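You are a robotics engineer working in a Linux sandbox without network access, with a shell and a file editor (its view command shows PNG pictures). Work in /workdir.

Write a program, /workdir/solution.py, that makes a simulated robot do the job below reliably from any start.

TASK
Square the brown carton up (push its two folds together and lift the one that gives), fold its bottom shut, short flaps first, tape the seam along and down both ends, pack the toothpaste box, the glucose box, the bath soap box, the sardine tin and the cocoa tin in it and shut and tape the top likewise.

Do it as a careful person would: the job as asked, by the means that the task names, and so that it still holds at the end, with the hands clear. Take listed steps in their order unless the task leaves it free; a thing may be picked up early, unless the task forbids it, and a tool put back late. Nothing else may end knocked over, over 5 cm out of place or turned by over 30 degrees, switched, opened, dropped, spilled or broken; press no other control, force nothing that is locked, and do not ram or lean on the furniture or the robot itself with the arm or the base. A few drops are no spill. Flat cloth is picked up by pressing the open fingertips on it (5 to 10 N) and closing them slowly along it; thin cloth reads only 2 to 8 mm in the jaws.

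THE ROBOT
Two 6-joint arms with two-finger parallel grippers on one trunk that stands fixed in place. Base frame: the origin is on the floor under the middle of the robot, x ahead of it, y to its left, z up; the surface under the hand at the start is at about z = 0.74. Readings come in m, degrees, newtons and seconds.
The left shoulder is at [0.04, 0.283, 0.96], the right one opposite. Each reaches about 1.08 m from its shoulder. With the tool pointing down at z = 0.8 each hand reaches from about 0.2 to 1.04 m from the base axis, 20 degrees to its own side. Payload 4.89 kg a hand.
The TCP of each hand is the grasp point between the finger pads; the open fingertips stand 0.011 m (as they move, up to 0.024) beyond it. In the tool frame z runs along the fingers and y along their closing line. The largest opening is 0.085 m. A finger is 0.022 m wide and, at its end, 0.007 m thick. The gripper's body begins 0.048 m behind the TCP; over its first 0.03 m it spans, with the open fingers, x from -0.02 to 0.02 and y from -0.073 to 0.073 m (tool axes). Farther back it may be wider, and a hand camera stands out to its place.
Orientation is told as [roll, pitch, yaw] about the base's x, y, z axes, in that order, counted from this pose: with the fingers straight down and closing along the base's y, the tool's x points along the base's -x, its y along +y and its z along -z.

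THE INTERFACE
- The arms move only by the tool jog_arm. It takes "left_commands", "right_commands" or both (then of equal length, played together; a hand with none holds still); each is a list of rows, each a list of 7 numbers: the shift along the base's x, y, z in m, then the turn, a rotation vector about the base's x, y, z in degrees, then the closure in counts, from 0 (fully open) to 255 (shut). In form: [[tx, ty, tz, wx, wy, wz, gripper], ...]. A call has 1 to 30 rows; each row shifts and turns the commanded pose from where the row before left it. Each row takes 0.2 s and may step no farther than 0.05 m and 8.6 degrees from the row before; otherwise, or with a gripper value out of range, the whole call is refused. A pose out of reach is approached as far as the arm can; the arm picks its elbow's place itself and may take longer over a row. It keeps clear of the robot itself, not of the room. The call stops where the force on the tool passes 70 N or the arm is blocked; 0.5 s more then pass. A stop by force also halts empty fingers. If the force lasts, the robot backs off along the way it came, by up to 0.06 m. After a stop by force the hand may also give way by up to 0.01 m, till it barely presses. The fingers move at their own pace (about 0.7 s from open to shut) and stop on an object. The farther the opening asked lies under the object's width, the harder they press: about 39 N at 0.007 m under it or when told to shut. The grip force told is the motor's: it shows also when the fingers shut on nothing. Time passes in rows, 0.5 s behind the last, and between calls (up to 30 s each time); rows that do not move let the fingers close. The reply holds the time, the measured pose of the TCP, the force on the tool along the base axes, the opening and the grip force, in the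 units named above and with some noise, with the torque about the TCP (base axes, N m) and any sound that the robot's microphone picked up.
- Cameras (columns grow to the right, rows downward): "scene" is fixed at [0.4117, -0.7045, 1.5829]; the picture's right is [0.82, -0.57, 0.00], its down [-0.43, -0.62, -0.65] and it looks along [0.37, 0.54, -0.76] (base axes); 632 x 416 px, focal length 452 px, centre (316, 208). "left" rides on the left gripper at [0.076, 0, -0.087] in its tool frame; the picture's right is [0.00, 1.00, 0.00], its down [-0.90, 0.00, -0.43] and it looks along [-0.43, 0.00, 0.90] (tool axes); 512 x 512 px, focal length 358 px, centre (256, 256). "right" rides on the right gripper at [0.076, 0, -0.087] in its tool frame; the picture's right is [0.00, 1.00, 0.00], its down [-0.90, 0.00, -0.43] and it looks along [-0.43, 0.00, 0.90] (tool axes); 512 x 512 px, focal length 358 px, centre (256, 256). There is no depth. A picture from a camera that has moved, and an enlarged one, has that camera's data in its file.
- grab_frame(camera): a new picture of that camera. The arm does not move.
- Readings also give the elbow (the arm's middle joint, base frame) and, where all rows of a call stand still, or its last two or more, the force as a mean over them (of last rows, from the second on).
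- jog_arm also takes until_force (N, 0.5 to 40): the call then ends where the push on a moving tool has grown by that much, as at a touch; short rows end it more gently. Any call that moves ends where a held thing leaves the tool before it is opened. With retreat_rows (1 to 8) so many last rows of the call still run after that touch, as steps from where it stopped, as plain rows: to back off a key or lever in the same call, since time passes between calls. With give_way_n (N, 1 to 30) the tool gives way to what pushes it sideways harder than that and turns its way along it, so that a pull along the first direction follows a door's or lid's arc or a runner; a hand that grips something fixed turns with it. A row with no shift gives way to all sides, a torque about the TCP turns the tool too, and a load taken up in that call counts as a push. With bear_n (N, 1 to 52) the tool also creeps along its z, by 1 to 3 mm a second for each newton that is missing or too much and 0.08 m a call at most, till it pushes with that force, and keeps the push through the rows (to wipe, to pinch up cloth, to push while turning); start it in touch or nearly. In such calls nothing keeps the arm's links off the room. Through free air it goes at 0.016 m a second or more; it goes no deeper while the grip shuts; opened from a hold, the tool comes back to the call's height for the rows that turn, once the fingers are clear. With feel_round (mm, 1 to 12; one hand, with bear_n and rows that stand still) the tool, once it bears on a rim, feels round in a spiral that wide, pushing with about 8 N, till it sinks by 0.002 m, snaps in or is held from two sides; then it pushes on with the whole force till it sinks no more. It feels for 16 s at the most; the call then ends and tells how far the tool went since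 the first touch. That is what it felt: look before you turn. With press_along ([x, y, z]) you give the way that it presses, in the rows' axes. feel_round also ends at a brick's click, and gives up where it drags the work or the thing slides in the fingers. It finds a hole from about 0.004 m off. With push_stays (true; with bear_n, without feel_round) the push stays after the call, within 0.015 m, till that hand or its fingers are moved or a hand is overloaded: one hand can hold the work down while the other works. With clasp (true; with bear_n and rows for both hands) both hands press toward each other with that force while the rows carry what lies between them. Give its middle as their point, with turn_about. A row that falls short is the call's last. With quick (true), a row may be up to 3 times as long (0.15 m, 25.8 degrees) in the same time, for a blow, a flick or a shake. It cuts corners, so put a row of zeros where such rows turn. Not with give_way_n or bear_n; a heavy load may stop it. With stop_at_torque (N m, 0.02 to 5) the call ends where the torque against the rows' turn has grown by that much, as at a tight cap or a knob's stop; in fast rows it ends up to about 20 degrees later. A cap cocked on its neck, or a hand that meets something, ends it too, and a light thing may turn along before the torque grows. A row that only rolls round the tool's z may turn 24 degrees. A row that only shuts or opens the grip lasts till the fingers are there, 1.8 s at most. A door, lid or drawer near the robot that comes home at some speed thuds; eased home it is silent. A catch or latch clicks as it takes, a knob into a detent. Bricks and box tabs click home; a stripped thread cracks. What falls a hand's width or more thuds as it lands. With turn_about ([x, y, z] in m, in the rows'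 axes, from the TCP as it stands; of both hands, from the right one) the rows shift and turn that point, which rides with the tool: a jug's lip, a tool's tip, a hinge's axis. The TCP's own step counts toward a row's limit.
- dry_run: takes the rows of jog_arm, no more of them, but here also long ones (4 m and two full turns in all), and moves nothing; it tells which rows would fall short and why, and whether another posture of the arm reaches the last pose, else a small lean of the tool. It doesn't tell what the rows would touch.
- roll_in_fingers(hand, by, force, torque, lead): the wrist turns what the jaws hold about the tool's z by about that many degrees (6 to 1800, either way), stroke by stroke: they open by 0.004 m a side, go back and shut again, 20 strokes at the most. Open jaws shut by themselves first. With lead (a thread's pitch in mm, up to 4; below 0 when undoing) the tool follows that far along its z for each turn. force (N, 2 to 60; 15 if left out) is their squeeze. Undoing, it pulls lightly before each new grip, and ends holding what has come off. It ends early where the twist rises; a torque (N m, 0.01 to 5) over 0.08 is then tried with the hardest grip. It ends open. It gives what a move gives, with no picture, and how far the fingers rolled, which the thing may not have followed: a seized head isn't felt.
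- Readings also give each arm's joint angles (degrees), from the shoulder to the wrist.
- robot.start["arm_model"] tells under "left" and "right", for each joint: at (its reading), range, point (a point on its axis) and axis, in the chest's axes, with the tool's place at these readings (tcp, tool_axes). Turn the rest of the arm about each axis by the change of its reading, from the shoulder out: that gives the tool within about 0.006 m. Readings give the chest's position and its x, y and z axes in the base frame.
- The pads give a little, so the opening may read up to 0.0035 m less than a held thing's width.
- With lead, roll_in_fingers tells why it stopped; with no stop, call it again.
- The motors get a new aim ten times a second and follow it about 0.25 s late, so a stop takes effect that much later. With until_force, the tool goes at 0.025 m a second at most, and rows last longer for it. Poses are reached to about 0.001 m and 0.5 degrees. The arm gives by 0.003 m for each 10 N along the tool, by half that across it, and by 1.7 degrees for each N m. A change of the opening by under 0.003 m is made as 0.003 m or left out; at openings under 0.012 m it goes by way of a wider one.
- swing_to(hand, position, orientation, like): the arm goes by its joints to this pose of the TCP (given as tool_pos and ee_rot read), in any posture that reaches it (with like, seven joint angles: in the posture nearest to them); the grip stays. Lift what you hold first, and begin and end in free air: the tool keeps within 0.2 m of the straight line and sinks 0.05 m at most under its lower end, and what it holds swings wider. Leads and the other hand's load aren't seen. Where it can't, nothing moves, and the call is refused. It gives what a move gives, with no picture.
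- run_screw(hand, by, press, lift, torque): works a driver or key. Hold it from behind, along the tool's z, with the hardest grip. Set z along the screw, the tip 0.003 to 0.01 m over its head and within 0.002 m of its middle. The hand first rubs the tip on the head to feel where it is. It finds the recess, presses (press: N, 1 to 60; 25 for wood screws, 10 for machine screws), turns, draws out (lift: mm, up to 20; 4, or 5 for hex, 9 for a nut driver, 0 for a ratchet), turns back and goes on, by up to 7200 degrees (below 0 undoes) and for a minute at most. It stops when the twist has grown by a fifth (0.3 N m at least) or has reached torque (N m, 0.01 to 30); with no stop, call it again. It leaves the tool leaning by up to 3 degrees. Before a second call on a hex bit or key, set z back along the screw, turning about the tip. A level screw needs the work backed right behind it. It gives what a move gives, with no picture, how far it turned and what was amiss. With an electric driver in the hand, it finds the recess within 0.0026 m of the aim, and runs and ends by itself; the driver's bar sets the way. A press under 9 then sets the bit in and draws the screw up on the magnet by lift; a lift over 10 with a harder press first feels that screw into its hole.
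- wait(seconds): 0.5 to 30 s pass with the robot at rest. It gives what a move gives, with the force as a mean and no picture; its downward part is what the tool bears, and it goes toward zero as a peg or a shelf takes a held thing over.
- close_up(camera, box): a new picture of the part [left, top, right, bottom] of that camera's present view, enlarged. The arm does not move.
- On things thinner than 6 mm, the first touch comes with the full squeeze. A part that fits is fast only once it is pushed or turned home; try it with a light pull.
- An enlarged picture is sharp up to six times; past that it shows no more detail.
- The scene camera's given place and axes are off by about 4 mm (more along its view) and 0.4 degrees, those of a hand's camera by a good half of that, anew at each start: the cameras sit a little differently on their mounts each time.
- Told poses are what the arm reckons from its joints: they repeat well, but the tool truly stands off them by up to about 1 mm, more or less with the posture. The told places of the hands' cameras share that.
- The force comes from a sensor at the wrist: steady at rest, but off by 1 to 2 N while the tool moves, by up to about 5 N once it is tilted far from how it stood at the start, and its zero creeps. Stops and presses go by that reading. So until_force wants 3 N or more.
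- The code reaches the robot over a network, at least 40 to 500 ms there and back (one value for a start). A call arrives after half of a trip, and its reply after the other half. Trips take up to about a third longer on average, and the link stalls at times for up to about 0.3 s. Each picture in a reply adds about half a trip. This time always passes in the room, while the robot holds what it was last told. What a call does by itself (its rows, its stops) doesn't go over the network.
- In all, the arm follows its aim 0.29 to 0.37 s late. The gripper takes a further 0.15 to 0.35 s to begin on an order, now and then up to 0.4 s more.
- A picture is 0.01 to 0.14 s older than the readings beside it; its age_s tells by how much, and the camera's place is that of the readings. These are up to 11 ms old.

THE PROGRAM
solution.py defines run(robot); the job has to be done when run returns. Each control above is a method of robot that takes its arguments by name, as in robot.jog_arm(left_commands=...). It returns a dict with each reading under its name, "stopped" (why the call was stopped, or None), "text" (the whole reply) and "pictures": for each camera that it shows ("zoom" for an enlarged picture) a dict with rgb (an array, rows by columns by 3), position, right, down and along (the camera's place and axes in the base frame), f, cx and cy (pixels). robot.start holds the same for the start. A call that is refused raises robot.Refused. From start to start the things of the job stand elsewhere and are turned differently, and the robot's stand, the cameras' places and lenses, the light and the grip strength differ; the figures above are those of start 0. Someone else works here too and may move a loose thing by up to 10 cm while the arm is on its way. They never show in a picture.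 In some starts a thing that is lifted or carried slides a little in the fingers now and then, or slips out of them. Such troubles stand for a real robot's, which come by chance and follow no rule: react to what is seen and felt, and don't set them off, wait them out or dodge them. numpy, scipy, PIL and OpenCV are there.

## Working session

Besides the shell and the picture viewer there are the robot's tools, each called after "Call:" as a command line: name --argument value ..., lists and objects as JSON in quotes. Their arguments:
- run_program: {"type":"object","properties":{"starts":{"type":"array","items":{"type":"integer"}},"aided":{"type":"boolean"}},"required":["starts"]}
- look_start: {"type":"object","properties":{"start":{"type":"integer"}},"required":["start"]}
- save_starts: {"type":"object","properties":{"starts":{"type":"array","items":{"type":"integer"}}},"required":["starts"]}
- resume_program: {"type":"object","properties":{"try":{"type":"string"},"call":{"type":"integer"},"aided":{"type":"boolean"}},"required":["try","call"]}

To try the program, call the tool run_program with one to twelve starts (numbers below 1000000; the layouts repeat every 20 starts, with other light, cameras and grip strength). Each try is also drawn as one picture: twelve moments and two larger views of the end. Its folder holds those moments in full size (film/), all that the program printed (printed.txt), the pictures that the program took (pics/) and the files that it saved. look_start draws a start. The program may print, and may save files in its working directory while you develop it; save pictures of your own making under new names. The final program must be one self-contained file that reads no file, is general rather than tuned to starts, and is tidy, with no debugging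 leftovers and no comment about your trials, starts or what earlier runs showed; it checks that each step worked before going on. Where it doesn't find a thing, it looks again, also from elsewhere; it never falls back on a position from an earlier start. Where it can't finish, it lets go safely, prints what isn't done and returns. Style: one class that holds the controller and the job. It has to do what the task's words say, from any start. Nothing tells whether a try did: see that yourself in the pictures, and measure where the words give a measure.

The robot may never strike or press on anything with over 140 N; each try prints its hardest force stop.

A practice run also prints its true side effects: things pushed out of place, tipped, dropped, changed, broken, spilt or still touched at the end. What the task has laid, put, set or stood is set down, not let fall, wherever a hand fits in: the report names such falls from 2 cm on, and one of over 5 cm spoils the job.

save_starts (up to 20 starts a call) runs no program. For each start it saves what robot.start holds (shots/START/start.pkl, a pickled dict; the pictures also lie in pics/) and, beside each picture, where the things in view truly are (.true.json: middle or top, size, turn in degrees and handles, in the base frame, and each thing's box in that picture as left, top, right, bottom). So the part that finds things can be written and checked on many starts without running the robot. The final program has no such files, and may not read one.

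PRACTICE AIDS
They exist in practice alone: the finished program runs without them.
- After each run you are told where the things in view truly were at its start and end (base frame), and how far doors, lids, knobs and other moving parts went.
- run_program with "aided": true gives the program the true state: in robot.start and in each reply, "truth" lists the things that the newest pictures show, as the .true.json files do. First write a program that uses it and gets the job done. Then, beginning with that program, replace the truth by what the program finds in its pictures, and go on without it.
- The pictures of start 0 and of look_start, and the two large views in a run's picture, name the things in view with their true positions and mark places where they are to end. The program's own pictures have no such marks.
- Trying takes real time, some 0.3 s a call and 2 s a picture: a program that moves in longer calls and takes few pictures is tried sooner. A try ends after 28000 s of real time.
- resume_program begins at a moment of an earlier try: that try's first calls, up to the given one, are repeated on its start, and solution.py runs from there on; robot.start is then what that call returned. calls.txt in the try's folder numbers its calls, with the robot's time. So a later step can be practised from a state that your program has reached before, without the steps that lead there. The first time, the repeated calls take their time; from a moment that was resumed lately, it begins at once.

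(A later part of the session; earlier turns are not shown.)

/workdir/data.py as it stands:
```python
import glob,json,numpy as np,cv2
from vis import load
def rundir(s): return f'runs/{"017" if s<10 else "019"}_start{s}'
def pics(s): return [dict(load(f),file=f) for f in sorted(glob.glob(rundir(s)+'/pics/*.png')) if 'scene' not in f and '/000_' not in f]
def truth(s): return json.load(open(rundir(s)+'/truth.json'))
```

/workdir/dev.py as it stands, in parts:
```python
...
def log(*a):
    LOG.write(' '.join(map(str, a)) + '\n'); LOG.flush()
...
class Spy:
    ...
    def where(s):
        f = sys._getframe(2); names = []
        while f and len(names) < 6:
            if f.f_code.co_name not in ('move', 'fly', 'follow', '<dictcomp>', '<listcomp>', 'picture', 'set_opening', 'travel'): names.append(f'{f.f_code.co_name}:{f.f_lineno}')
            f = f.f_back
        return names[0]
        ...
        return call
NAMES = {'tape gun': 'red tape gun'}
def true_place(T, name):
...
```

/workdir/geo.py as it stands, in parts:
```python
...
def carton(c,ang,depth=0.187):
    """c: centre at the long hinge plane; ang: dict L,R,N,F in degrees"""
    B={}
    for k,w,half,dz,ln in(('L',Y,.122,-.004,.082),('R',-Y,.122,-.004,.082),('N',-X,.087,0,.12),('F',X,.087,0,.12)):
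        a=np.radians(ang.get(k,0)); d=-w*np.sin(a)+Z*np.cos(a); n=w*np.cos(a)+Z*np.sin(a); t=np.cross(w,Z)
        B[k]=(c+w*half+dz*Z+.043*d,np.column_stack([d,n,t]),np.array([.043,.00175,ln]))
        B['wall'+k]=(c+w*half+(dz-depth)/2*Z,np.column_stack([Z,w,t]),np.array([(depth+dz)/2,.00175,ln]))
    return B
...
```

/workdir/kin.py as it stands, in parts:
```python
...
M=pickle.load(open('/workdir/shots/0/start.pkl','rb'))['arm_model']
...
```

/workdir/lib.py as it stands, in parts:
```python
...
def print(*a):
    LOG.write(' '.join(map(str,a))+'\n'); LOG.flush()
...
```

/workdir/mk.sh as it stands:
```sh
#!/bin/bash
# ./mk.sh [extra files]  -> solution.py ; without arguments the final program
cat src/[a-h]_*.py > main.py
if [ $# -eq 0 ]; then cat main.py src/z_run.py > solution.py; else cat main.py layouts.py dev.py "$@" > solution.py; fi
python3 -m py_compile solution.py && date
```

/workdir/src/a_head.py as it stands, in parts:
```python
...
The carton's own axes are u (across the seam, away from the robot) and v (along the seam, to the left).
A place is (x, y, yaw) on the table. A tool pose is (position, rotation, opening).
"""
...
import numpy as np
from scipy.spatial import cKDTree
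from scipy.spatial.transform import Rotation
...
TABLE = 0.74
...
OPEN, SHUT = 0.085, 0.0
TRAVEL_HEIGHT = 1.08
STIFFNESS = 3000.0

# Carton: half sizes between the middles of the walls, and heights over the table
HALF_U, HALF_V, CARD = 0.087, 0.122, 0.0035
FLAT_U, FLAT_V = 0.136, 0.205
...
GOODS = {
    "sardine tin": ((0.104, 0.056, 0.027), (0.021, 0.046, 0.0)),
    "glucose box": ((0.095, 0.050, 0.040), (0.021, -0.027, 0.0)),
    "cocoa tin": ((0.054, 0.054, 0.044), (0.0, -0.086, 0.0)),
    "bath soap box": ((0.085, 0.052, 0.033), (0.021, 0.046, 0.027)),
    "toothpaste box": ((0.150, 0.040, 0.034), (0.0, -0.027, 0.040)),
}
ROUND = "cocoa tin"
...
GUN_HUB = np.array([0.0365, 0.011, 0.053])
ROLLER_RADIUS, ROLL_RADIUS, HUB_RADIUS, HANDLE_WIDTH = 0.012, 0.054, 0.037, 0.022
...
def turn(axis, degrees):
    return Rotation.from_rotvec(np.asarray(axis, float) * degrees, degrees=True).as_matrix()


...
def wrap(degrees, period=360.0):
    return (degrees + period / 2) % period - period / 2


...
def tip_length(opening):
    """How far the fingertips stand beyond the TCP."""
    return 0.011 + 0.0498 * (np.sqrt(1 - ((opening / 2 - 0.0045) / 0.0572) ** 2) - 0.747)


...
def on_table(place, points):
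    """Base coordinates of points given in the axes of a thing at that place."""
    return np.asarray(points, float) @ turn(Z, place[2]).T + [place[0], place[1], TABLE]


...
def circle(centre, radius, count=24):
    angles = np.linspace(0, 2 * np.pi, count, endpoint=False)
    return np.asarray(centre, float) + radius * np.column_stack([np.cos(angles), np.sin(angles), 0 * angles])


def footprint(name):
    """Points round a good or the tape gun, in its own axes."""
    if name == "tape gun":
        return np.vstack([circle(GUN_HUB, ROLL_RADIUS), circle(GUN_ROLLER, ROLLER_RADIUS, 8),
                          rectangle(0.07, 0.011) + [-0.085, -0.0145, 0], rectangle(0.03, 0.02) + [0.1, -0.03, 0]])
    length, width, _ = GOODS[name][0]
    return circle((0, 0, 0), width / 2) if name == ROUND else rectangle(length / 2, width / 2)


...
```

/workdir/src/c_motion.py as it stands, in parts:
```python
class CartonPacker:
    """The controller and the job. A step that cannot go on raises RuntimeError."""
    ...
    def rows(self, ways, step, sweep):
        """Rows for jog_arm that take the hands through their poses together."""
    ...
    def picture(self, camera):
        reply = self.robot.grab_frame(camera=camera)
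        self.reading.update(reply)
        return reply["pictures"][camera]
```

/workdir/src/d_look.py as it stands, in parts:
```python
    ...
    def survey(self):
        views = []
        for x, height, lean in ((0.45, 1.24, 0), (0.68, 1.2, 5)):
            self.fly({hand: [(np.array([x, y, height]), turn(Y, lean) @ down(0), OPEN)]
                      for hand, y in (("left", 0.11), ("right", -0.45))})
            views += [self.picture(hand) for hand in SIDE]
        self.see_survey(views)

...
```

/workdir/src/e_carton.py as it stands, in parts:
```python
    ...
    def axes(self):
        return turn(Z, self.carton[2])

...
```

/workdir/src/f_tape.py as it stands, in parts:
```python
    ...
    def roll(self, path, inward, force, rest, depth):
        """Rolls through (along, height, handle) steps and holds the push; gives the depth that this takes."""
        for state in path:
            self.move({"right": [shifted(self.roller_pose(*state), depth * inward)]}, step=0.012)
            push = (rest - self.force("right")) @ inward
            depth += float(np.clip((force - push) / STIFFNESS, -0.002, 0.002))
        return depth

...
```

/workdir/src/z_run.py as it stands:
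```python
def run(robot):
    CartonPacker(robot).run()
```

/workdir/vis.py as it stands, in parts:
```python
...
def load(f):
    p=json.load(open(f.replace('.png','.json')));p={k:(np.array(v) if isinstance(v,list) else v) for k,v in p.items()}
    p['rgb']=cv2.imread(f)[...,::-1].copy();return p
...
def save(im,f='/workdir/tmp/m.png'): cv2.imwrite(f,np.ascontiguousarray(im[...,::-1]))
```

View /workdir/tmp/m.png

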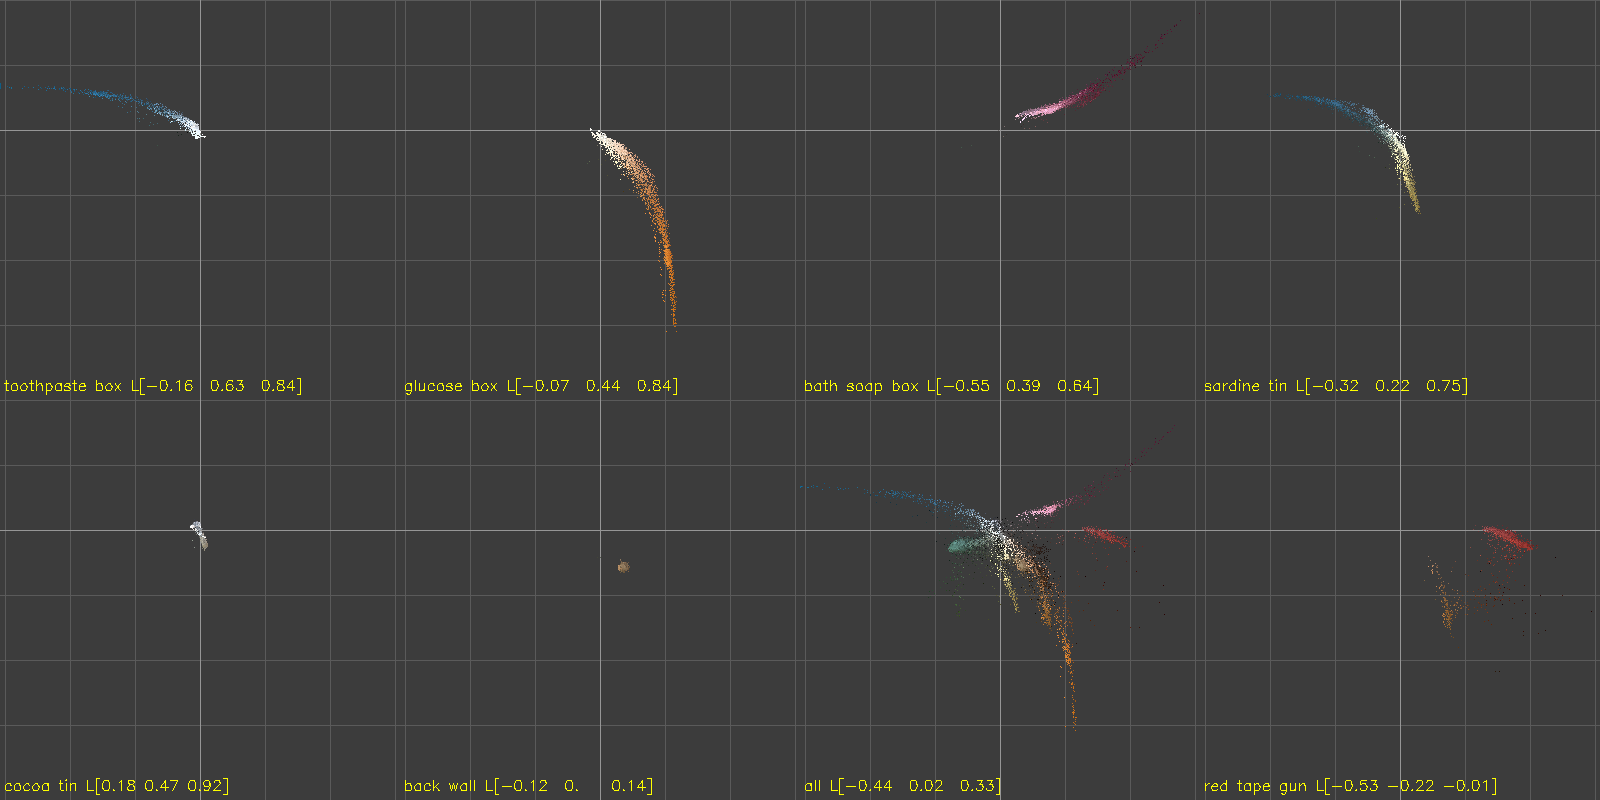

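```bash
cd /workdir && cat > src/b_vision.py <<'EOF'
# Colours as (log R/G, log B/G), in the light that gives the table its listed colour
HUES = {
    "table": [(-0.33, -0.12), (-0.25, -0.11)],
    "white": [(-0.03, 0.0), (0.04, -0.1), (-0.13, 0.05)],
    "card": [(0.19, -0.27), (0.24, -0.36)],
    "tape": [(0.34, -0.6)],
    "orange": [(0.5, -0.9), (0.55, -1.3)],
    "pink": [(0.22, 0.13), (0.45, 0.2), (0.9, 0.45)],
    "red": [(0.8, -0.07)],
    "blue": [(-0.3, 0.16), (-0.7, 0.27), (-1.3, 0.33)],
    "gold": [(0.02, -0.27), (0.1, -0.5)],
    "green": [(-0.3, -0.5)],
}
COLOURS = [*HUES, "dark"]
# What each thing shows: first the colour that gives it away, then its other colours
LOOKS = {
    "sardine tin": ("gold", "blue", "white"),
    "glucose box": ("orange", "white", "tape", "card"),
    "cocoa tin": ("white",),
    "bath soap box": ("pink", "red"),
    "toothpaste box": ("blue", "white"),
    "tape gun": ("red",),
    "carton": ("card", "tape"),
}


def colour_map(rgb):
    """The index in COLOURS of every pixel, after balancing the picture on the table."""
    logs = np.log(cv2.GaussianBlur(rgb.astype(np.float32), (0, 0), 0.7) + 4)
    hue = np.stack([logs[..., 0] - logs[..., 1], logs[..., 2] - logs[..., 1]], -1)
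    light = logs.mean(-1)
    table = (hue[..., 0] < -0.17) & (np.abs(hue[..., 1] + 0.12) < 0.14) & (light > 3.8)
    level = 4.6
    if table.mean() > 0.02:
        hue += HUES["table"][0] - np.median(hue[table], axis=0)
        level = np.median(light[table])
    index, samples = zip(*[(i, sample) for i, name in enumerate(HUES) for sample in HUES[name]])
    colours = np.array(index)[cKDTree(samples).query(hue)[1]]
    neutral = np.isin(colours, [COLOURS.index(name) for name in ("white", "gold")])
    colours[(light < level - 1.1) | (neutral & (light < level - 0.45))] = COLOURS.index("dark")
    return colours


def showing(view, *names):
    return np.isin(view["colours"], [COLOURS.index(name) for name in names])


def pixels(view, points):
    """Where points fall in a picture, as (column, row) indices."""
    local = (np.asarray(points) - view["position"]) @ np.column_stack([view["right"], view["down"], view["along"]])
    return view["f"] * local[..., :2] / np.maximum(local[..., 2:], 0.01) + [view["cx"] - 0.5, view["cy"] - 0.5]


def sample(image, spots, outside=None):
    """Values of an image at (column, row) spots; beyond its border those of the border, or the given value."""
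    mode = {"mode": "nearest"} if outside is None else {"cval": outside}
    return ndimage.map_coordinates(image, [spots[..., 1], spots[..., 0]], order=1, output=float, **mode)


def table_grid(height, spacing=0.005):
    x, y = np.meshgrid(np.arange(0.2, 1.25, spacing), np.arange(-1.0, 0.7, spacing), indexing="ij")
    return np.stack([x, y, np.full(x.shape, TABLE + height)], -1)


def block(half_u, half_v, bottom, top):
    return np.array([(u, v, z) for u in (-half_u, half_u) for v in (-half_v, half_v) for z in (bottom, top)])


def shape(name):
    """The convex parts of a thing that show its colours, as corner points in its own axes."""
    if name == "tape gun":
        return [circle(GUN_HUB, HUB_RADIUS), block(0.066, 0.0105, 0.016, 0.043) + [-0.0865, -0.0145, 0]]
    length, width, height = GOODS[name][0]
    if name == ROUND:
        return [circle((0, 0, height), width / 2)]
    if name.endswith("tin"):
        return [np.vstack([circle(corner, 0.016, 16) for corner in block(length / 2 - 0.016, width / 2 - 0.016, height, height)])]
    return [block(length / 2, width / 2, 0, height)]


def border(view, part, count=12):
    """Spots along the silhouette of a convex part, and the step along the silhouette at each."""
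    corners = pixels(view, part)
    hull = corners[cv2.convexHull(corners.astype(np.float32), returnPoints=False)[:, 0]]
    count = max(2, 12 * count // len(hull))
    steps = (np.roll(hull, -1, 0) - hull)[:, None] / count
    spots = hull[:, None] + steps * (np.arange(count)[:, None] + 0.5)
    return spots.reshape(-1, 2), np.broadcast_to(steps, spots.shape).reshape(-1, 2)


class Silhouette:
    pass


def row_sums(view, colours):
    """Running sums along the rows of +1 for these colours and -1 for others, padded for the view's outside."""
    score = np.where(showing(view, *colours), 1.0, np.where(showing(view, "dark"), 0.0, -1.0))
    return np.pad(np.cumsum(score, axis=1) - score / 2, ((1, 1), (0, 0)))


def cover(views, sums, parts):
    """The summed score within the silhouettes of the parts, by Green's theorem."""
    total = 0.0
    for view, running in zip(views, sums):
        for part in parts:
            spots, steps = border(view, part)
            total += sample(running, spots + [0, 1]) @ steps[:, 1]
    return total


def match(views, colours, parts):
    """From 0 to 1: how much of the visible silhouette has these colours inside it and none outside."""
    inner, outer = [], []
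    for view in views:
        own = np.where(showing(view, "dark"), np.nan, showing(view, *colours))
        for part in parts:
            spots, steps = border(view, part)
            outward = steps[:, ::-1] * [1, -1] / np.linalg.norm(steps, axis=1, keepdims=True)
            width = max(2.0, 0.004 * view["f"] / np.linalg.norm(part.mean(0) - view["position"]))
            inner.append(sample(own, spots - width * outward, np.nan))
            outer.append(sample(own, spots + width * outward, np.nan))
    contrast = np.concatenate(inner) - np.nan_to_num(np.concatenate(outer))
    seen = np.isfinite(contrast)
    return contrast[seen].sum() / max(seen.sum(), 0.5 * len(contrast) / len(views))


def fit(views, colours, parts_at, guesses, scale, tries=1):
    """The values that best lay the parts over these colours, from the best guesses on, and how well they match."""
    sums = [row_sums(view, colours) for view in views]

    def loss(values):
        return -cover(views, sums, parts_at(values))

    found = []
    for values in sorted(guesses, key=loss)[:tries]:
        for size in (1.0, 0.3):
            simplex = values + size * np.vstack([np.zeros(len(scale)), np.diag(scale)])
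            values = optimize.minimize(loss, values, method="Nelder-Mead",
                                       options={"initial_simplex": simplex, "xatol": 0.02, "fatol": 0.3}).x
        found.append((values, match(views, colours, parts_at(values))))
    return max(found, key=lambda result: result[1])


def locate(views, colours, parts, size, hint=None, where=None):
    """Finds a thing on the table wherever its first colour shows; gives its place and how well it matches."""
    grid = table_grid(parts[0][:, 2].max())
    density = np.max([ndimage.gaussian_filter(sample(showing(view, colours[0]), pixels(view, grid), 0), size / 0.015)
                      for view in views], axis=0)
    peaks = (density == ndimage.maximum_filter(density, int(size / 0.005))) & (density > 0.08)
    if where:
        peaks &= where(grid)
    seeds = grid[peaks][np.argsort(-density[peaks])][:12]
    results = [(np.zeros(3), 0.0)]
    for seed in seeds:
        guesses = [np.array([*(seed - turn(Z, yaw) @ parts[0].mean(0))[:2], yaw]) for yaw in range(-180, 180, 15)]
        results.append(fit(views, colours, lambda place: [on_table(place, part) for part in parts], guesses, (0.01, 0.01, 8)))
    if hint is not None:
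        results.append(fit(views, colours, lambda place: [on_table(place, part) for part in parts], [hint], (0.01, 0.01, 8)))
    return max(results, key=lambda result: result[1])


EOF
sed -i '/^class Silhouette:/,+3d' src/b_vision.py
sed -i 's/^from scipy.spatial import cKDTree/from scipy import ndimage, optimize\nfrom scipy.spatial import cKDTree/' src/a_head.py
./mk.sh; cat > tmp/v1.py <<'EOF'
import sys,time; sys.path.insert(0,'/workdir')
from main import *
import data, vis
PAL=np.array([(40,110,80),(255,255,255),(170,130,90),(200,100,0),(255,140,0),(255,120,200),(255,0,0),(0,100,255),(230,220,60),(0,200,0),(0,0,0)],np.uint8)
def prep(p): p['colours']=colour_map(p['rgb']); return p
if __name__=='__main__':
    ims=[]
    for s,k in((12,1),(12,7),(12,8),(10,1),(10,9),(2,1),(2,3),(12,5)):
        P=data.pics(s); p=prep(P[min(k,len(P)-1)]); ims.append(np.hstack([p['rgb'],PAL[p['colours']]])[:400])
    vis.save(cv2.resize(np.vstack([np.hstack(ims[i:i+2]) for i in range(0,8,2)]),None,fx=.8,fy=.8,interpolation=cv2.INTER_AREA))
EOF
python3 tmp/v1.py
```

```text
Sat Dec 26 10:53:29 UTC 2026
```

View /workdir/tmp/m.png

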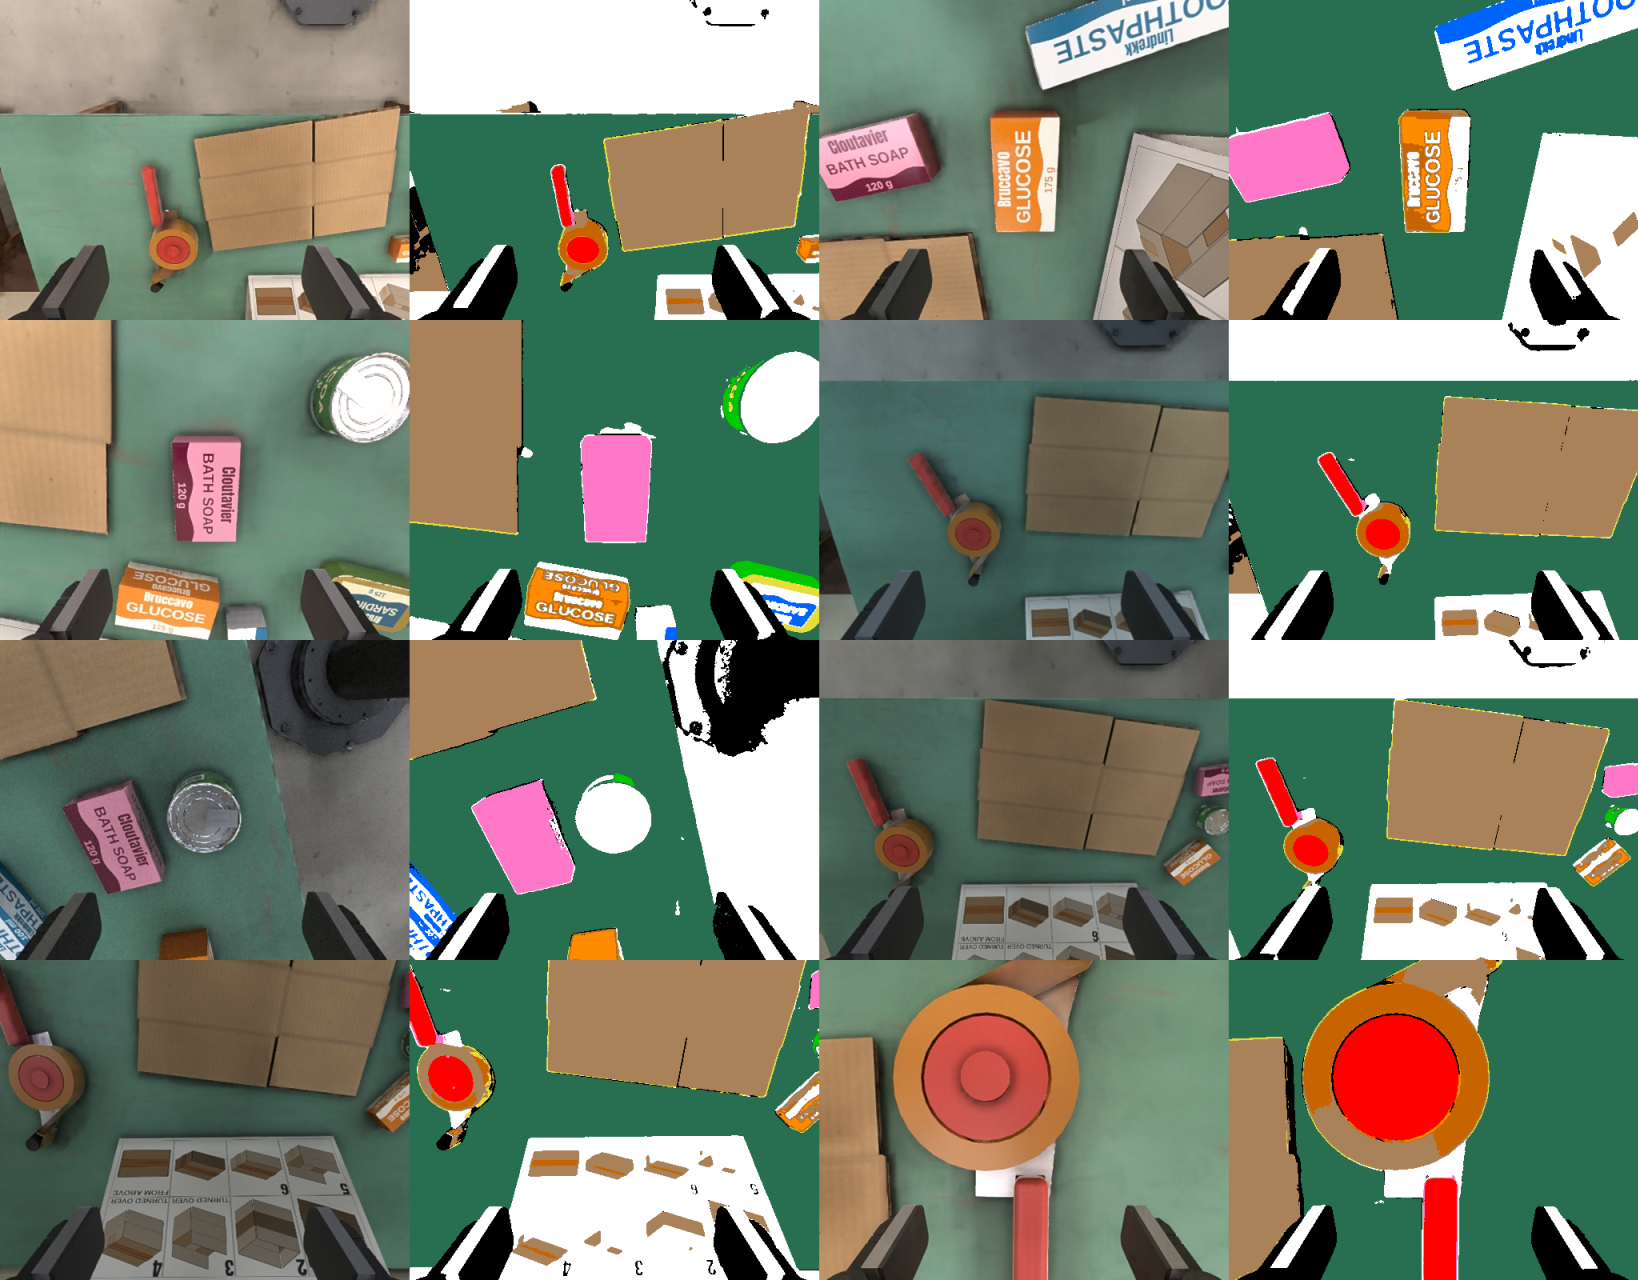

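```bash
cd /workdir && python3 - <<'EOF'
f='src/b_vision.py'; t=open(f).read()
t=t.replace('''def showing(view''','''def read_view(picture, opening):
    """A hand camera's picture with its colours; the hand's own fingers count as dark."""
    view = dict(picture, colours=colour_map(picture["rgb"]))
    for side in (1, -1):
        finger = [(x, side * (opening / 2 + y), z) for x in (-0.0125, 0.0125)
                  for y, z in ((-0.001, -0.03), (-0.001, tip_length(opening) + 0.001), (0.009, tip_length(opening) + 0.001),
                               (0.016, 0.005), (0.035, -0.035))]
        outline = pixels(dict(view, **CAMERA_IN_TOOL), finger).astype(np.int32)
        cv2.fillConvexPoly(view["colours"], cv2.convexHull(outline), COLOURS.index("dark"))
    return view


def showing(view''')
t=t.replace("colours = np.array(index)[","colours = np.array(index, np.uint8)[")
open(f,'w').write(t)
f='src/a_head.py'; t=open(f).read()
t=t.replace('''STIFFNESS = 3000.0
''','''STIFFNESS = 3000.0
CAMERA_IN_TOOL = {"position": np.array([0.076, 0, -0.087]), "right": Y,
                  "down": np.array([-0.902, 0, -0.431]), "along": np.array([-0.431, 0, 0.902])}
''')
open(f,'w').write(t)
f='src/d_look.py'; t=open(f).read()
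t+='''    def on_the_table(self, grid):
        return (grid[..., 0] > self.near_edge) & (grid[..., 1] < self.left_edge) & (grid[..., 0] < self.near_edge + 0.7)

    def see_survey(self, views):
        grid = table_grid(0.0)
        free = np.max([sample(showing(view, "table"), pixels(view, grid), 0) for view in views], axis=0) > 0.5
        free = ndimage.binary_opening(free, iterations=2)
        self.near_edge = grid[np.argmax(free.sum(1) > 60), 0, 0]
        self.left_edge = grid[0, np.flatnonzero(free.sum(0) > 30)[-1], 1]
        self.match = {}
        flat = [block(FLAT_U, FLAT_V, 0.002, 0.011)]
        self.carton, self.match['flat'] = locate(views, LOOKS["carton"], flat, 0.2, where=self.on_the_table)
        self.carton[2] = wrap(self.carton[2], 180)
        for name in ("tape gun", *GOODS):
            self.places[name], self.match[name] = locate(views, LOOKS[name], shape(name), 0.05, where=self.on_the_table)
        known = [on_table(self.carton, flat[0])] + [
            on_table(self.places[name], np.vstack([footprint(name) * [1, 1, 0] + [0, 0, z]
                                                   for z in (0, GOODS[name][0][2] if name in GOODS else 0.058)]))
            for name in self.places]
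        for view in views:
            bare = showing(view, "table").astype(np.uint8)
            for points in known:
                cv2.fillConvexPoly(bare, cv2.convexHull(pixels(view, points).astype(np.int32)), 1)
            free |= sample(bare, pixels(view, grid), 0) > 0.5
        right_edge = grid[0, np.argmax(free.sum(0) > 30), 1]
        taken = ndimage.binary_opening(~free & self.on_the_table(grid) & (grid[..., 1] > right_edge), iterations=2)
        self.fixed = grid[taken & ~ndimage.binary_erosion(taken, iterations=2)][:, :2]

'''
open(f,'w').write(t)
EOF
./mk.sh; cat > tmp/v2.py <<'EOF'
import sys,time,pickle; sys.path.insert(0,'/workdir')
from main import *
import data, vis
np.set_printoptions(precision=3, suppress=True, linewidth=200)
def truths(s):
    T=data.truth(s); t=T['inside']; yaw=t['yaw']+90; Q=turn(Z,yaw); o={'flat':np.array([*(np.array(t['top'])+.0445*Q[:,0]-.085*Q[:,1])[:2],yaw])}
    for n in (*GOODS,'red tape gun','carton leaflet'):
        if n in T: o[n.replace('red ','')]=np.array([*T[n]['centre'][:2],T[n]['yaw']],float)
    return o
def err(n,a,b): return f"{(a[0]-b[0])*1000:.0f},{(a[1]-b[1])*1000:.0f},{0 if 'cocoa' in n else wrap(a[2]-b[2],360 if 'gun' in n else 180):.0f}"
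if __name__=='__main__':
  out={}
  for s in range(20):
    t0=time.time(); j=CartonPacker.__new__(CartonPacker); j.places={}
    V=[read_view(p,OPEN) for p in data.pics(s)[:4]]; j.see_survey(V); T=truths(s)
    o=f"{s} {time.time()-t0:.0f}s e{j.near_edge:.3f} l{j.left_edge:.2f}"
    for n,p in dict(j.places,flat=j.carton).items(): o+=f" {n[:4]}[{err(n,p,T[n]) if n in T else p}|{j.match[n]:.2f}]"
    print(o,flush=True); out[s]=dict(carton=j.carton,places=j.places,near=j.near_edge,left=j.left_edge,fixed=j.fixed,T=T)
  pickle.dump(out,open('tmp/survey.pkl','wb'))
EOF
python3 tmp/v2.py
```

```text
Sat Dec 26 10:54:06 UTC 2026
0 6s e0.510 l0.40 tape[[ 0.848 -0.63   3.802]|0.83] sard[3,-3,2|0.96] gluc[4,-2,-0|0.94] coco[551,-141,0|0.14] bath[4,-2,0|0.88] toot[5,-1,1|0.92] flat[2,-3,0|0.41]
1 6s e0.455 l0.45 tape[[ 0.8   -0.558 -9.855]|0.90] sard[2,1,-5|0.92] gluc[4,-1,0|0.98] coco[428,-489,0|0.15] bath[2,2,-0|0.96] toot[3,-0,-0|0.98] flat[-0,-1,0|0.53]
2 6s e0.360 l0.30 tape[-1,-2,1|0.80] sard[-32,13,43|0.24] gluc[1,1,-1|0.94] coco[273,-428,0|0.12] bath[1,2,2|0.90] toot[-3,3,1|0.91] flat[0,-0,-0|0.71]
3 6s e0.360 l0.35 tape[-2,-2,1|0.78] sard[-2,2,-0|0.88] gluc[-2,0,-1|0.98] coco[195,-269,0|0.12] bath[-2,1,2|0.92] toot[-1,3,1|0.96] flat[-2,-2,-0|0.54]
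4 6s e0.360 l0.45 tape[-0,-3,0|0.77] sard[-0,-0,29|0.39] gluc[1,-0,0|1.00] coco[404,-451,0|0.12] bath[2,0,-8|0.63] toot[1,-1,-0|1.00] flat[-1,-0,-1|0.57]
5 8s e0.460 l0.45 tape[[ 0.734 -0.551  8.961]|0.82] sard[-0,-0,1|1.00] gluc[1,2,1|0.98] coco[262,-429,0|0.14] bath[1,2,1|0.98] toot[4,1,-0|0.98] flat[2,1,0|0.49]
6 5s e0.460 l0.45 tape[1,-1,1|0.89] sard[2,-1,-1|0.93] gluc[1,-1,0|0.97] coco[609,-364,0|0.15] bath[2,-1,1|1.00] toot[7,-1,-1|0.92] flat[3,1,1|0.42]
7 5s e0.405 l0.30 tape[[ 0.62  -0.707  9.73 ]|0.80] sard[2,-4,1|0.98] gluc[2,-4,-1|0.82] coco[511,-510,0|0.13] bath[2,-2,0|0.88] toot[4,-3,-0|0.82] flat[-3,-4,-1|0.58]
8 4s e0.505 l0.41 tape[0,-1,1|0.80] sard[-2,4,0|0.99] gluc[-2,4,1|1.00] coco[342,-323,0|0.13] bath[-2,4,2|0.99] toot[-1,4,0|0.97] flat[-1,1,-0|0.56]
9 4s e0.460 l0.45 tape[-1,-2,1|0.78] sard[3,3,2|0.99] gluc[1,0,1|0.89] coco[402,-492,0|0.17] bath[2,2,0|0.99] toot[1,3,0|0.97] flat[0,2,-0|0.72]
10 4s e0.365 l0.40 tape[[ 0.623 -0.591 26.028]|0.81] sard[2,-2,-1|1.00] gluc[0,-1,-0|0.92] coco[532,-357,0|0.14] bath[0,-2,1|0.93] toot[2,-2,0|1.00] flat[1,-1,1|0.63]
11 4s e0.505 l0.40 tape[[ 0.724 -0.601 10.168]|0.78] sard[2,-3,-22|0.44] gluc[-2,-3,-0|0.96] coco[473,-341,0|0.14] bath[-2,-3,-1|0.99] toot[-2,-4,1|1.00] flat[-1,-2,0|0.51]
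12 4s e0.460 l0.40 tape[1,-2,0|0.76] sard[1,2,-1|1.00] gluc[0,3,-1|0.90] coco[430,-430,0|0.08] bath[2,3,-2|0.96] toot[-1,1,1|0.99] flat[1,1,-1|0.61]
13 3s e0.415 l0.50 tape[3,-4,-0|0.86] sard[4,0,-0|0.99] gluc[5,-0,0|0.96] coco[621,-249,0|0.13] bath[3,1,1|0.98] toot[6,3,-1|0.81] flat[1,-1,-0|0.68]
14 4s e0.410 l0.40 tape[[ 0.739 -0.631 32.731]|0.82] sard[2,2,1|0.98] gluc[2,1,0|0.97] coco[495,-376,0|0.11] bath[1,2,-0|0.97] toot[3,2,-1|0.93] flat[-0,1,-0|0.59]
15 4s e0.460 l0.30 tape[[ 0.673 -0.702  9.595]|0.77] sard[0,-2,-1|0.99] gluc[1,-4,1|0.99] coco[524,-357,0|0.13] bath[1,-2,2|0.99] toot[0,-3,1|0.99] flat[0,-2,0|0.50]
16 4s e0.360 l0.50 tape[1,-3,-0|0.86] sard[-5,-2,11|0.68] gluc[-4,-2,1|0.99] coco[430,-966,0|0.51] bath[-6,-1,7|0.54] toot[-3,-3,0|1.00] flat[-5,-1,1|0.33]
17 4s e0.360 l0.39 tape[3,-2,-0|0.82] sard[-2,-3,-3|0.98] gluc[-2,-4,-0|0.94] coco[-1,-3,0|0.94] bath[-5,-6,10|0.49] toot[-3,-4,1|0.93] flat[0,-1,-0|0.35]
18 4s e0.460 l0.30 tape[[ 0.693 -0.669  0.168]|0.81] sard[1,1,-1|0.99] gluc[-34,-200,-27|0.19] coco[457,-193,0|0.15] bath[1,-0,-0|1.00] toot[-7,2,0|0.52] flat[0,0,-1|0.62]
19 4s e0.360 l0.45 tape[1,-5,-0|0.81] sard[-1,1,1|1.00] gluc[-2,-0,2|0.95] coco[-2,0,0|1.00] bath[-1,0,3|0.89] toot[1,2,1|0.93] flat[-0,-2,0|0.69]
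```

```bash
cd /workdir && cat > tmp/v3.py <<'EOF'
import sys; sys.path.insert(0,'/workdir/tmp')
from v2 import *
from v1 import PAL
S=pickle.load(open('tmp/survey.pkl','rb')); rows=[]
def crop(v,parts_list,c,half=50,zoom=3):
    u=pixels(v,c); M=np.array([[zoom,0,zoom*(half-u[0])],[0,zoom,zoom*(half-u[1])]])
    a=cv2.warpAffine(v['rgb'],M,(2*half*zoom,)*2); b=cv2.warpAffine(PAL[v['colours']],M,(2*half*zoom,)*2,flags=0)
    for parts,col in parts_list:
        for part in parts:
            h=cv2.convexHull((pixels(v,part)*zoom+M[:,2]).astype(np.int32)); cv2.polylines(a,[h],True,col); cv2.polylines(b,[h],True,col)
    return np.hstack([a,b])
if __name__=='__main__':
  for s,n in((2,'sardine tin'),(11,'sardine tin'),(4,'bath soap box'),(17,'bath soap box'),(18,'glucose box'),(18,'toothpaste box')):
    V=[read_view(p,OPEN) for p in data.pics(s)[:4]]; T=S[s]['T'][n]
    rows.append(np.hstack([crop(v,[([on_table(T,p) for p in shape(n)],(255,255,0)),([on_table(S[s]['places'][n],p) for p in shape(n)],(255,0,0))],on_table(T,[0,0,.02]),45) for v in (V[0],V[2],V[3])]))
  vis.save(np.vstack(rows))
EOF
python3 tmp/v3.py
```

```text
(no output)
```

View /workdir/tmp/m.png

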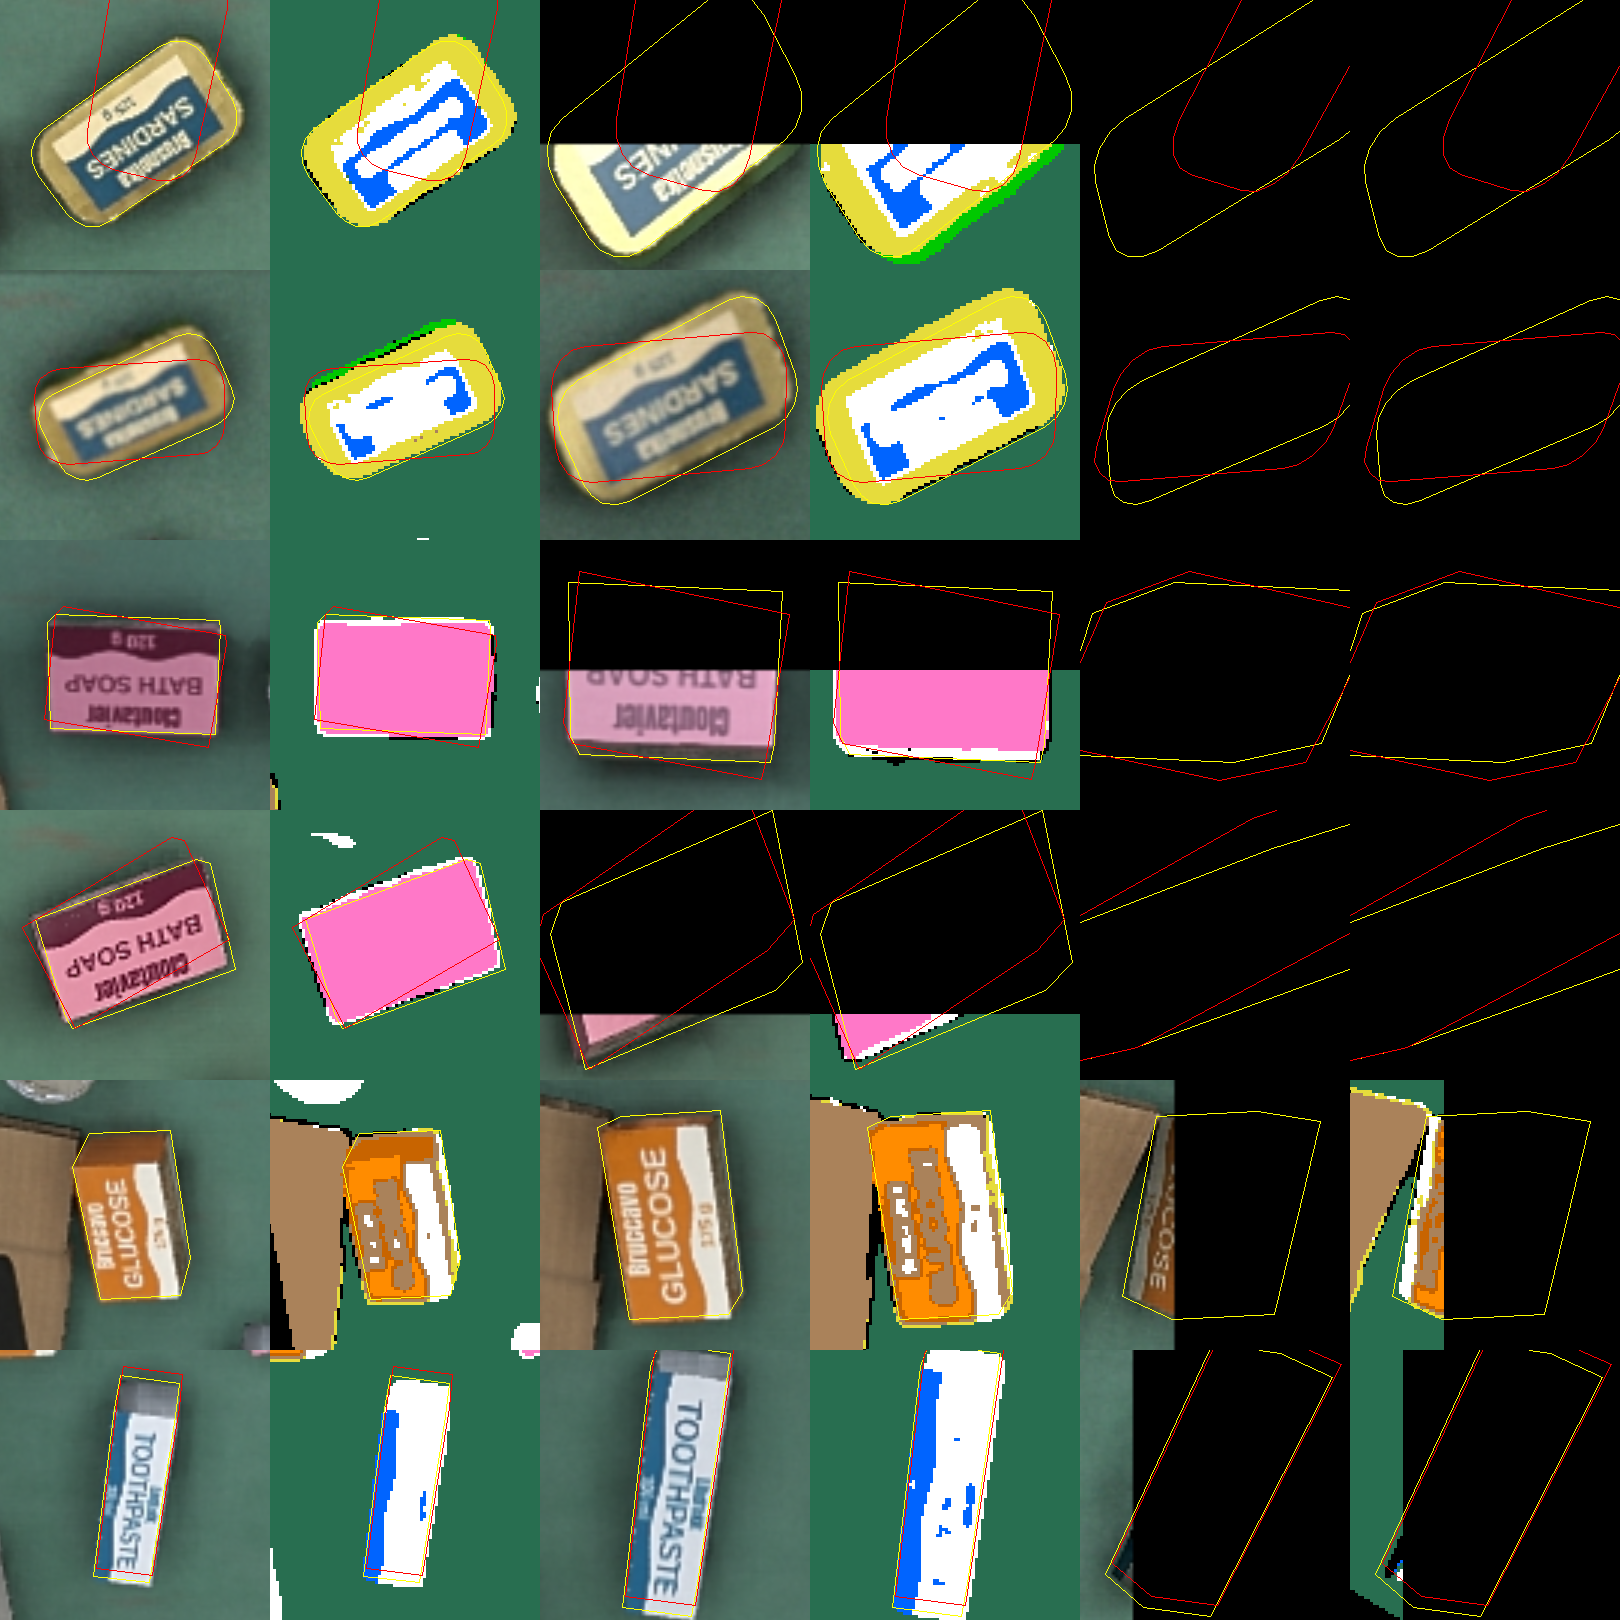

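```bash
cd /workdir && python3 - <<'EOF'
import re
f='src/b_vision.py'; t=open(f).read()
t=t.replace('"glucose box": ("orange", "white", "tape", "card")','"glucose box": ("orange", "white", "tape")')
a=t.index('def border('); 
t=t[:a]+'''def silhouette(view, part):
    corners = pixels(view, part)
    return corners[cv2.convexHull(corners.astype(np.float32), returnPoints=False)[:, 0]]


def row_sums(view, colours):
    """Running sums along a picture's rows of a score: 1 for these colours, 0 for dark, -1 for the rest."""
    score = np.where(showing(view, *colours), 1.0, np.where(showing(view, "dark"), 0.0, -1.0))
    score = cv2.GaussianBlur(score, (0, 0), 2.0)
    return np.cumsum(score, axis=1) - score / 2


def cover(view, sums, part):
    """The summed score within the silhouette of a convex part."""
    hull = silhouette(view, part)
    top, bottom = np.clip([hull[:, 1].min(), hull[:, 1].max()], 0, len(sums) - 1)
    if bottom - top < 1 or hull[:, 0].max() < 0 or hull[:, 0].min() > sums.shape[1]:
        return 0.0
    rows = top + (np.arange(160) + 0.5) * (bottom - top) / 160
    hull = np.roll(hull, -hull[:, 1].argmin(), 0)
    lowest = hull[:, 1].argmax()
    chains = hull[:lowest + 1], np.vstack([hull[:1], hull[:lowest - 1:-1]])
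    right, left = (np.column_stack([np.interp(rows, chain[:, 1], chain[:, 0]), rows]) for chain in chains)
    return (sample(sums, right) - sample(sums, left)).mean() * (bottom - top)


def match(views, colours, parts):
    """Up to 1: how much of the visible silhouette has these colours just inside it and not just outside."""
    contrast, length = [], []
    for view in views:
        own = np.where(showing(view, "dark"), np.nan, showing(view, *colours))
        for part in parts:
            hull = silhouette(view, part)
            edges = np.roll(hull, -1, 0) - hull
            spots = hull + edges * np.linspace(0.05, 0.95, 10)[:, None, None]
            sizes = np.maximum(np.linalg.norm(edges, axis=1, keepdims=True), 1e-6)
            band = max(4.0, 0.005 * view["f"] / np.linalg.norm(part.mean(0) - view["position"]))
            outward = band * edges[:, ::-1] * [1, -1] / sizes
            contrast.append((sample(own, spots - outward, np.nan) - np.nan_to_num(sample(own, spots + outward, np.nan))).ravel())
            length.append(np.tile(sizes[:, 0] * np.linalg.norm(part.mean(0) - view["position"]), 10))
    contrast, length = np.concatenate(contrast), np.concatenate(length)
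    seen = np.isfinite(contrast)
    return contrast[seen] @ length[seen] / max(length[seen].sum(), 0.5 * length.sum() / len(views))


def fit(views, colours, parts_at, starts, scale):
    """The values that best lay the parts over these colours, and how well they match.

    Each start is a list of guesses, of which the best is refined.
    """
    sums = [row_sums(view, colours) for view in views]

    def loss(values):
        return -sum(cover(view, running, part) for part in parts_at(values) for view, running in zip(views, sums))

    found = [(np.zeros(len(scale)), 0.0)]
    for guesses in starts:
        values = min(guesses, key=loss)
        for size in (1.0, 0.3):
            simplex = values + size * np.vstack([np.zeros(len(scale)), np.diag(scale)])
            values = optimize.minimize(loss, values, method="Nelder-Mead",
                                       options={"initial_simplex": simplex, "xatol": 0.1, "fatol": 0.3}).x
        found.append((values, match(views, colours, parts_at(values))))
        if found[-1][1] > 0.85:
            break
    return max(found, key=lambda result: result[1])


def locate(views, colours, parts, size, where, hint=None):
    """Finds a thing where a patch of its first colour, about that wide, shows; gives its place and match."""
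    grid = table_grid(parts[0][:, 2].max())
    density = 0.0
    for view in views:
        shown = sample(showing(view, colours[0]), pixels(view, grid), 0)
        density = np.maximum(density, ndimage.gaussian_filter(shown, size / 0.015) - ndimage.gaussian_filter(shown, size / 0.006))
    peaks = (density == ndimage.maximum_filter(density, int(size / 0.005))) & (density > 0.05) & where(grid)
    starts = [[np.array([*(seed - turn(Z, yaw) @ parts[0].mean(0))[:2], yaw]) for yaw in range(-180, 180, 15)]
              for seed in grid[peaks][np.argsort(-density[peaks])][:6]]
    return fit(views, colours, lambda place: [on_table(place, part) for part in parts],
               starts if hint is None else [[hint]] + starts, (0.01, 0.01, 8))


'''
open(f,'w').write(t)
f='src/d_look.py'; t=open(f).read()
t=t.replace("where=self.on_the_table","self.on_the_table")
open(f,'w').write(t)
EOF
./mk.sh; python3 tmp/v2.py
```

```text
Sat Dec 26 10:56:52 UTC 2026
0 2s e0.510 l0.40 tape[[ 0.848 -0.631  3.985]|0.97] sard[4,-3,0|1.00] gluc[7,-1,-2|0.78] coco[3,-3,0|1.00] bath[4,-2,-0|0.99] toot[4,-1,1|0.99] flat[3,-3,-0|0.92]
1 2s e0.455 l0.45 tape[[  0.799  -0.558 -10.022]|0.99] sard[2,1,-0|0.99] gluc[-73,-685,-19|0.44] coco[1,1,0|1.00] bath[2,2,-0|1.00] toot[2,-0,-0|1.00] flat[0,-1,0|0.96]
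2 2s e0.360 l0.30 tape[-2,-2,0|0.96] sard[-0,2,0|1.00] gluc[1,-0,-1|0.80] coco[-0,2,0|0.99] bath[1,2,0|0.94] toot[-0,3,-0|1.00] flat[-0,-0,0|0.99]
3 2s e0.360 l0.35 tape[-2,-2,1|0.93] sard[-1,3,0|1.00] gluc[-3,-1,-0|0.78] coco[-3,1,0|0.97] bath[-3,1,0|0.98] toot[-1,3,0|1.00] flat[-2,-2,0|0.95]
4 2s e0.360 l0.45 tape[-0,-3,0|0.93] sard[0,-1,0|1.00] gluc[-0,1,0|0.76] coco[2,-2,0|1.00] bath[0,-0,1|0.93] toot[1,-1,0|1.00] flat[-1,-0,-0|0.98]
5 2s e0.460 l0.45 tape[[ 0.734 -0.551  9.371]|0.97] sard[-0,-0,1|1.00] gluc[3,4,1|0.79] coco[1,3,0|1.00] bath[2,2,1|1.00] toot[3,1,-0|1.00] flat[3,1,0|0.98]
6 2s e0.460 l0.45 tape[1,-1,1|0.99] sard[1,-0,0|1.00] gluc[3,-1,1|0.56] coco[1,-2,0|1.00] bath[2,-1,0|1.00] toot[4,-0,-1|1.00] flat[2,0,0|0.97]
7 2s e0.405 l0.30 tape[[ 0.62  -0.707 10.026]|0.94] sard[3,-4,-0|0.99] gluc[4,-4,-2|0.70] coco[5,-3,0|0.98] bath[2,-2,0|1.00] toot[4,-3,-0|0.98] flat[-2,-4,-1|0.95]
8 2s e0.505 l0.41 tape[0,-1,1|0.92] sard[-2,4,1|1.00] gluc[-2,5,0|0.69] coco[-2,5,0|1.00] bath[-1,4,-0|1.00] toot[-1,5,1|1.00] flat[-0,1,0|0.93]
9 2s e0.460 l0.45 tape[-1,-2,1|0.95] sard[2,2,0|1.00] gluc[3,-0,0|0.76] coco[3,2,0|0.93] bath[3,2,0|1.00] toot[2,2,1|1.00] flat[-0,2,-0|0.96]
10 2s e0.365 l0.40 tape[[ 0.622 -0.591 25.748]|0.94] sard[2,-2,0|1.00] gluc[-0,-1,-1|0.80] coco[1,-3,0|1.00] bath[0,-2,-0|1.00] toot[2,-2,0|1.00] flat[2,-1,1|0.99]
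11 2s e0.505 l0.40 tape[[ 0.723 -0.602 10.509]|0.96] sard[-2,-4,0|1.00] gluc[0,-1,2|0.81] coco[-2,-3,0|0.97] bath[-2,-3,-0|1.00] toot[-1,-3,0|1.00] flat[-0,-2,0|0.94]
12 2s e0.460 l0.40 tape[0,-3,0|0.97] sard[1,2,-1|1.00] gluc[1,3,-0|0.72] coco[2,3,0|0.99] bath[2,3,-1|1.00] toot[0,1,-0|1.00] flat[0,1,0|0.91]
13 2s e0.415 l0.50 tape[2,-4,0|0.98] sard[3,-0,-0|1.00] gluc[4,-2,-1|0.89] coco[4,0,0|0.91] bath[3,1,1|1.00] toot[3,2,-0|1.00] flat[1,-0,-0|1.00]
14 2s e0.410 l0.40 tape[[ 0.739 -0.631 32.809]|0.98] sard[2,2,-0|1.00] gluc[1,1,1|0.74] coco[207,139,0|0.52] bath[2,2,0|0.99] toot[4,1,-0|1.00] flat[-0,1,0|0.98]
15 2s e0.460 l0.30 tape[[ 0.672 -0.703  9.715]|0.96] sard[0,-2,-0|1.00] gluc[1,-2,-0|0.78] coco[0,-2,0|0.92] bath[1,-2,0|1.00] toot[0,-4,-0|1.00] flat[-0,-3,0|0.93]
16 2s e0.360 l0.50 tape[3,-3,1|0.99] sard[-3,-1,-0|0.98] gluc[-1,-1,-1|0.92] coco[-2,-2,0|0.99] bath[-3,-1,-0|1.00] toot[-2,-3,-0|1.00] flat[0,-1,2|0.91]
17 2s e0.360 l0.39 tape[3,-2,0|0.95] sard[-3,-3,-1|0.97] gluc[-2,-5,-0|0.52] coco[-2,-3,0|0.98] bath[-2,-4,-2|0.99] toot[-3,-3,1|0.99] flat[-0,-1,1|0.92]
18 2s e0.460 l0.30 tape[[ 0.693 -0.67   0.276]|0.96] sard[1,1,1|1.00] gluc[1,-0,1|0.67] coco[-0,1,0|0.95] bath[1,-0,-1|1.00] toot[2,1,1|0.99] flat[-0,0,-0|0.96]
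19 2s e0.360 l0.45 tape[1,-5,-0|0.94] sard[-2,1,0|0.98] gluc[-0,1,1|0.85] coco[-1,0,0|1.00] bath[-1,0,0|0.97] toot[-1,2,0|0.97] flat[1,-1,0|0.94]
```

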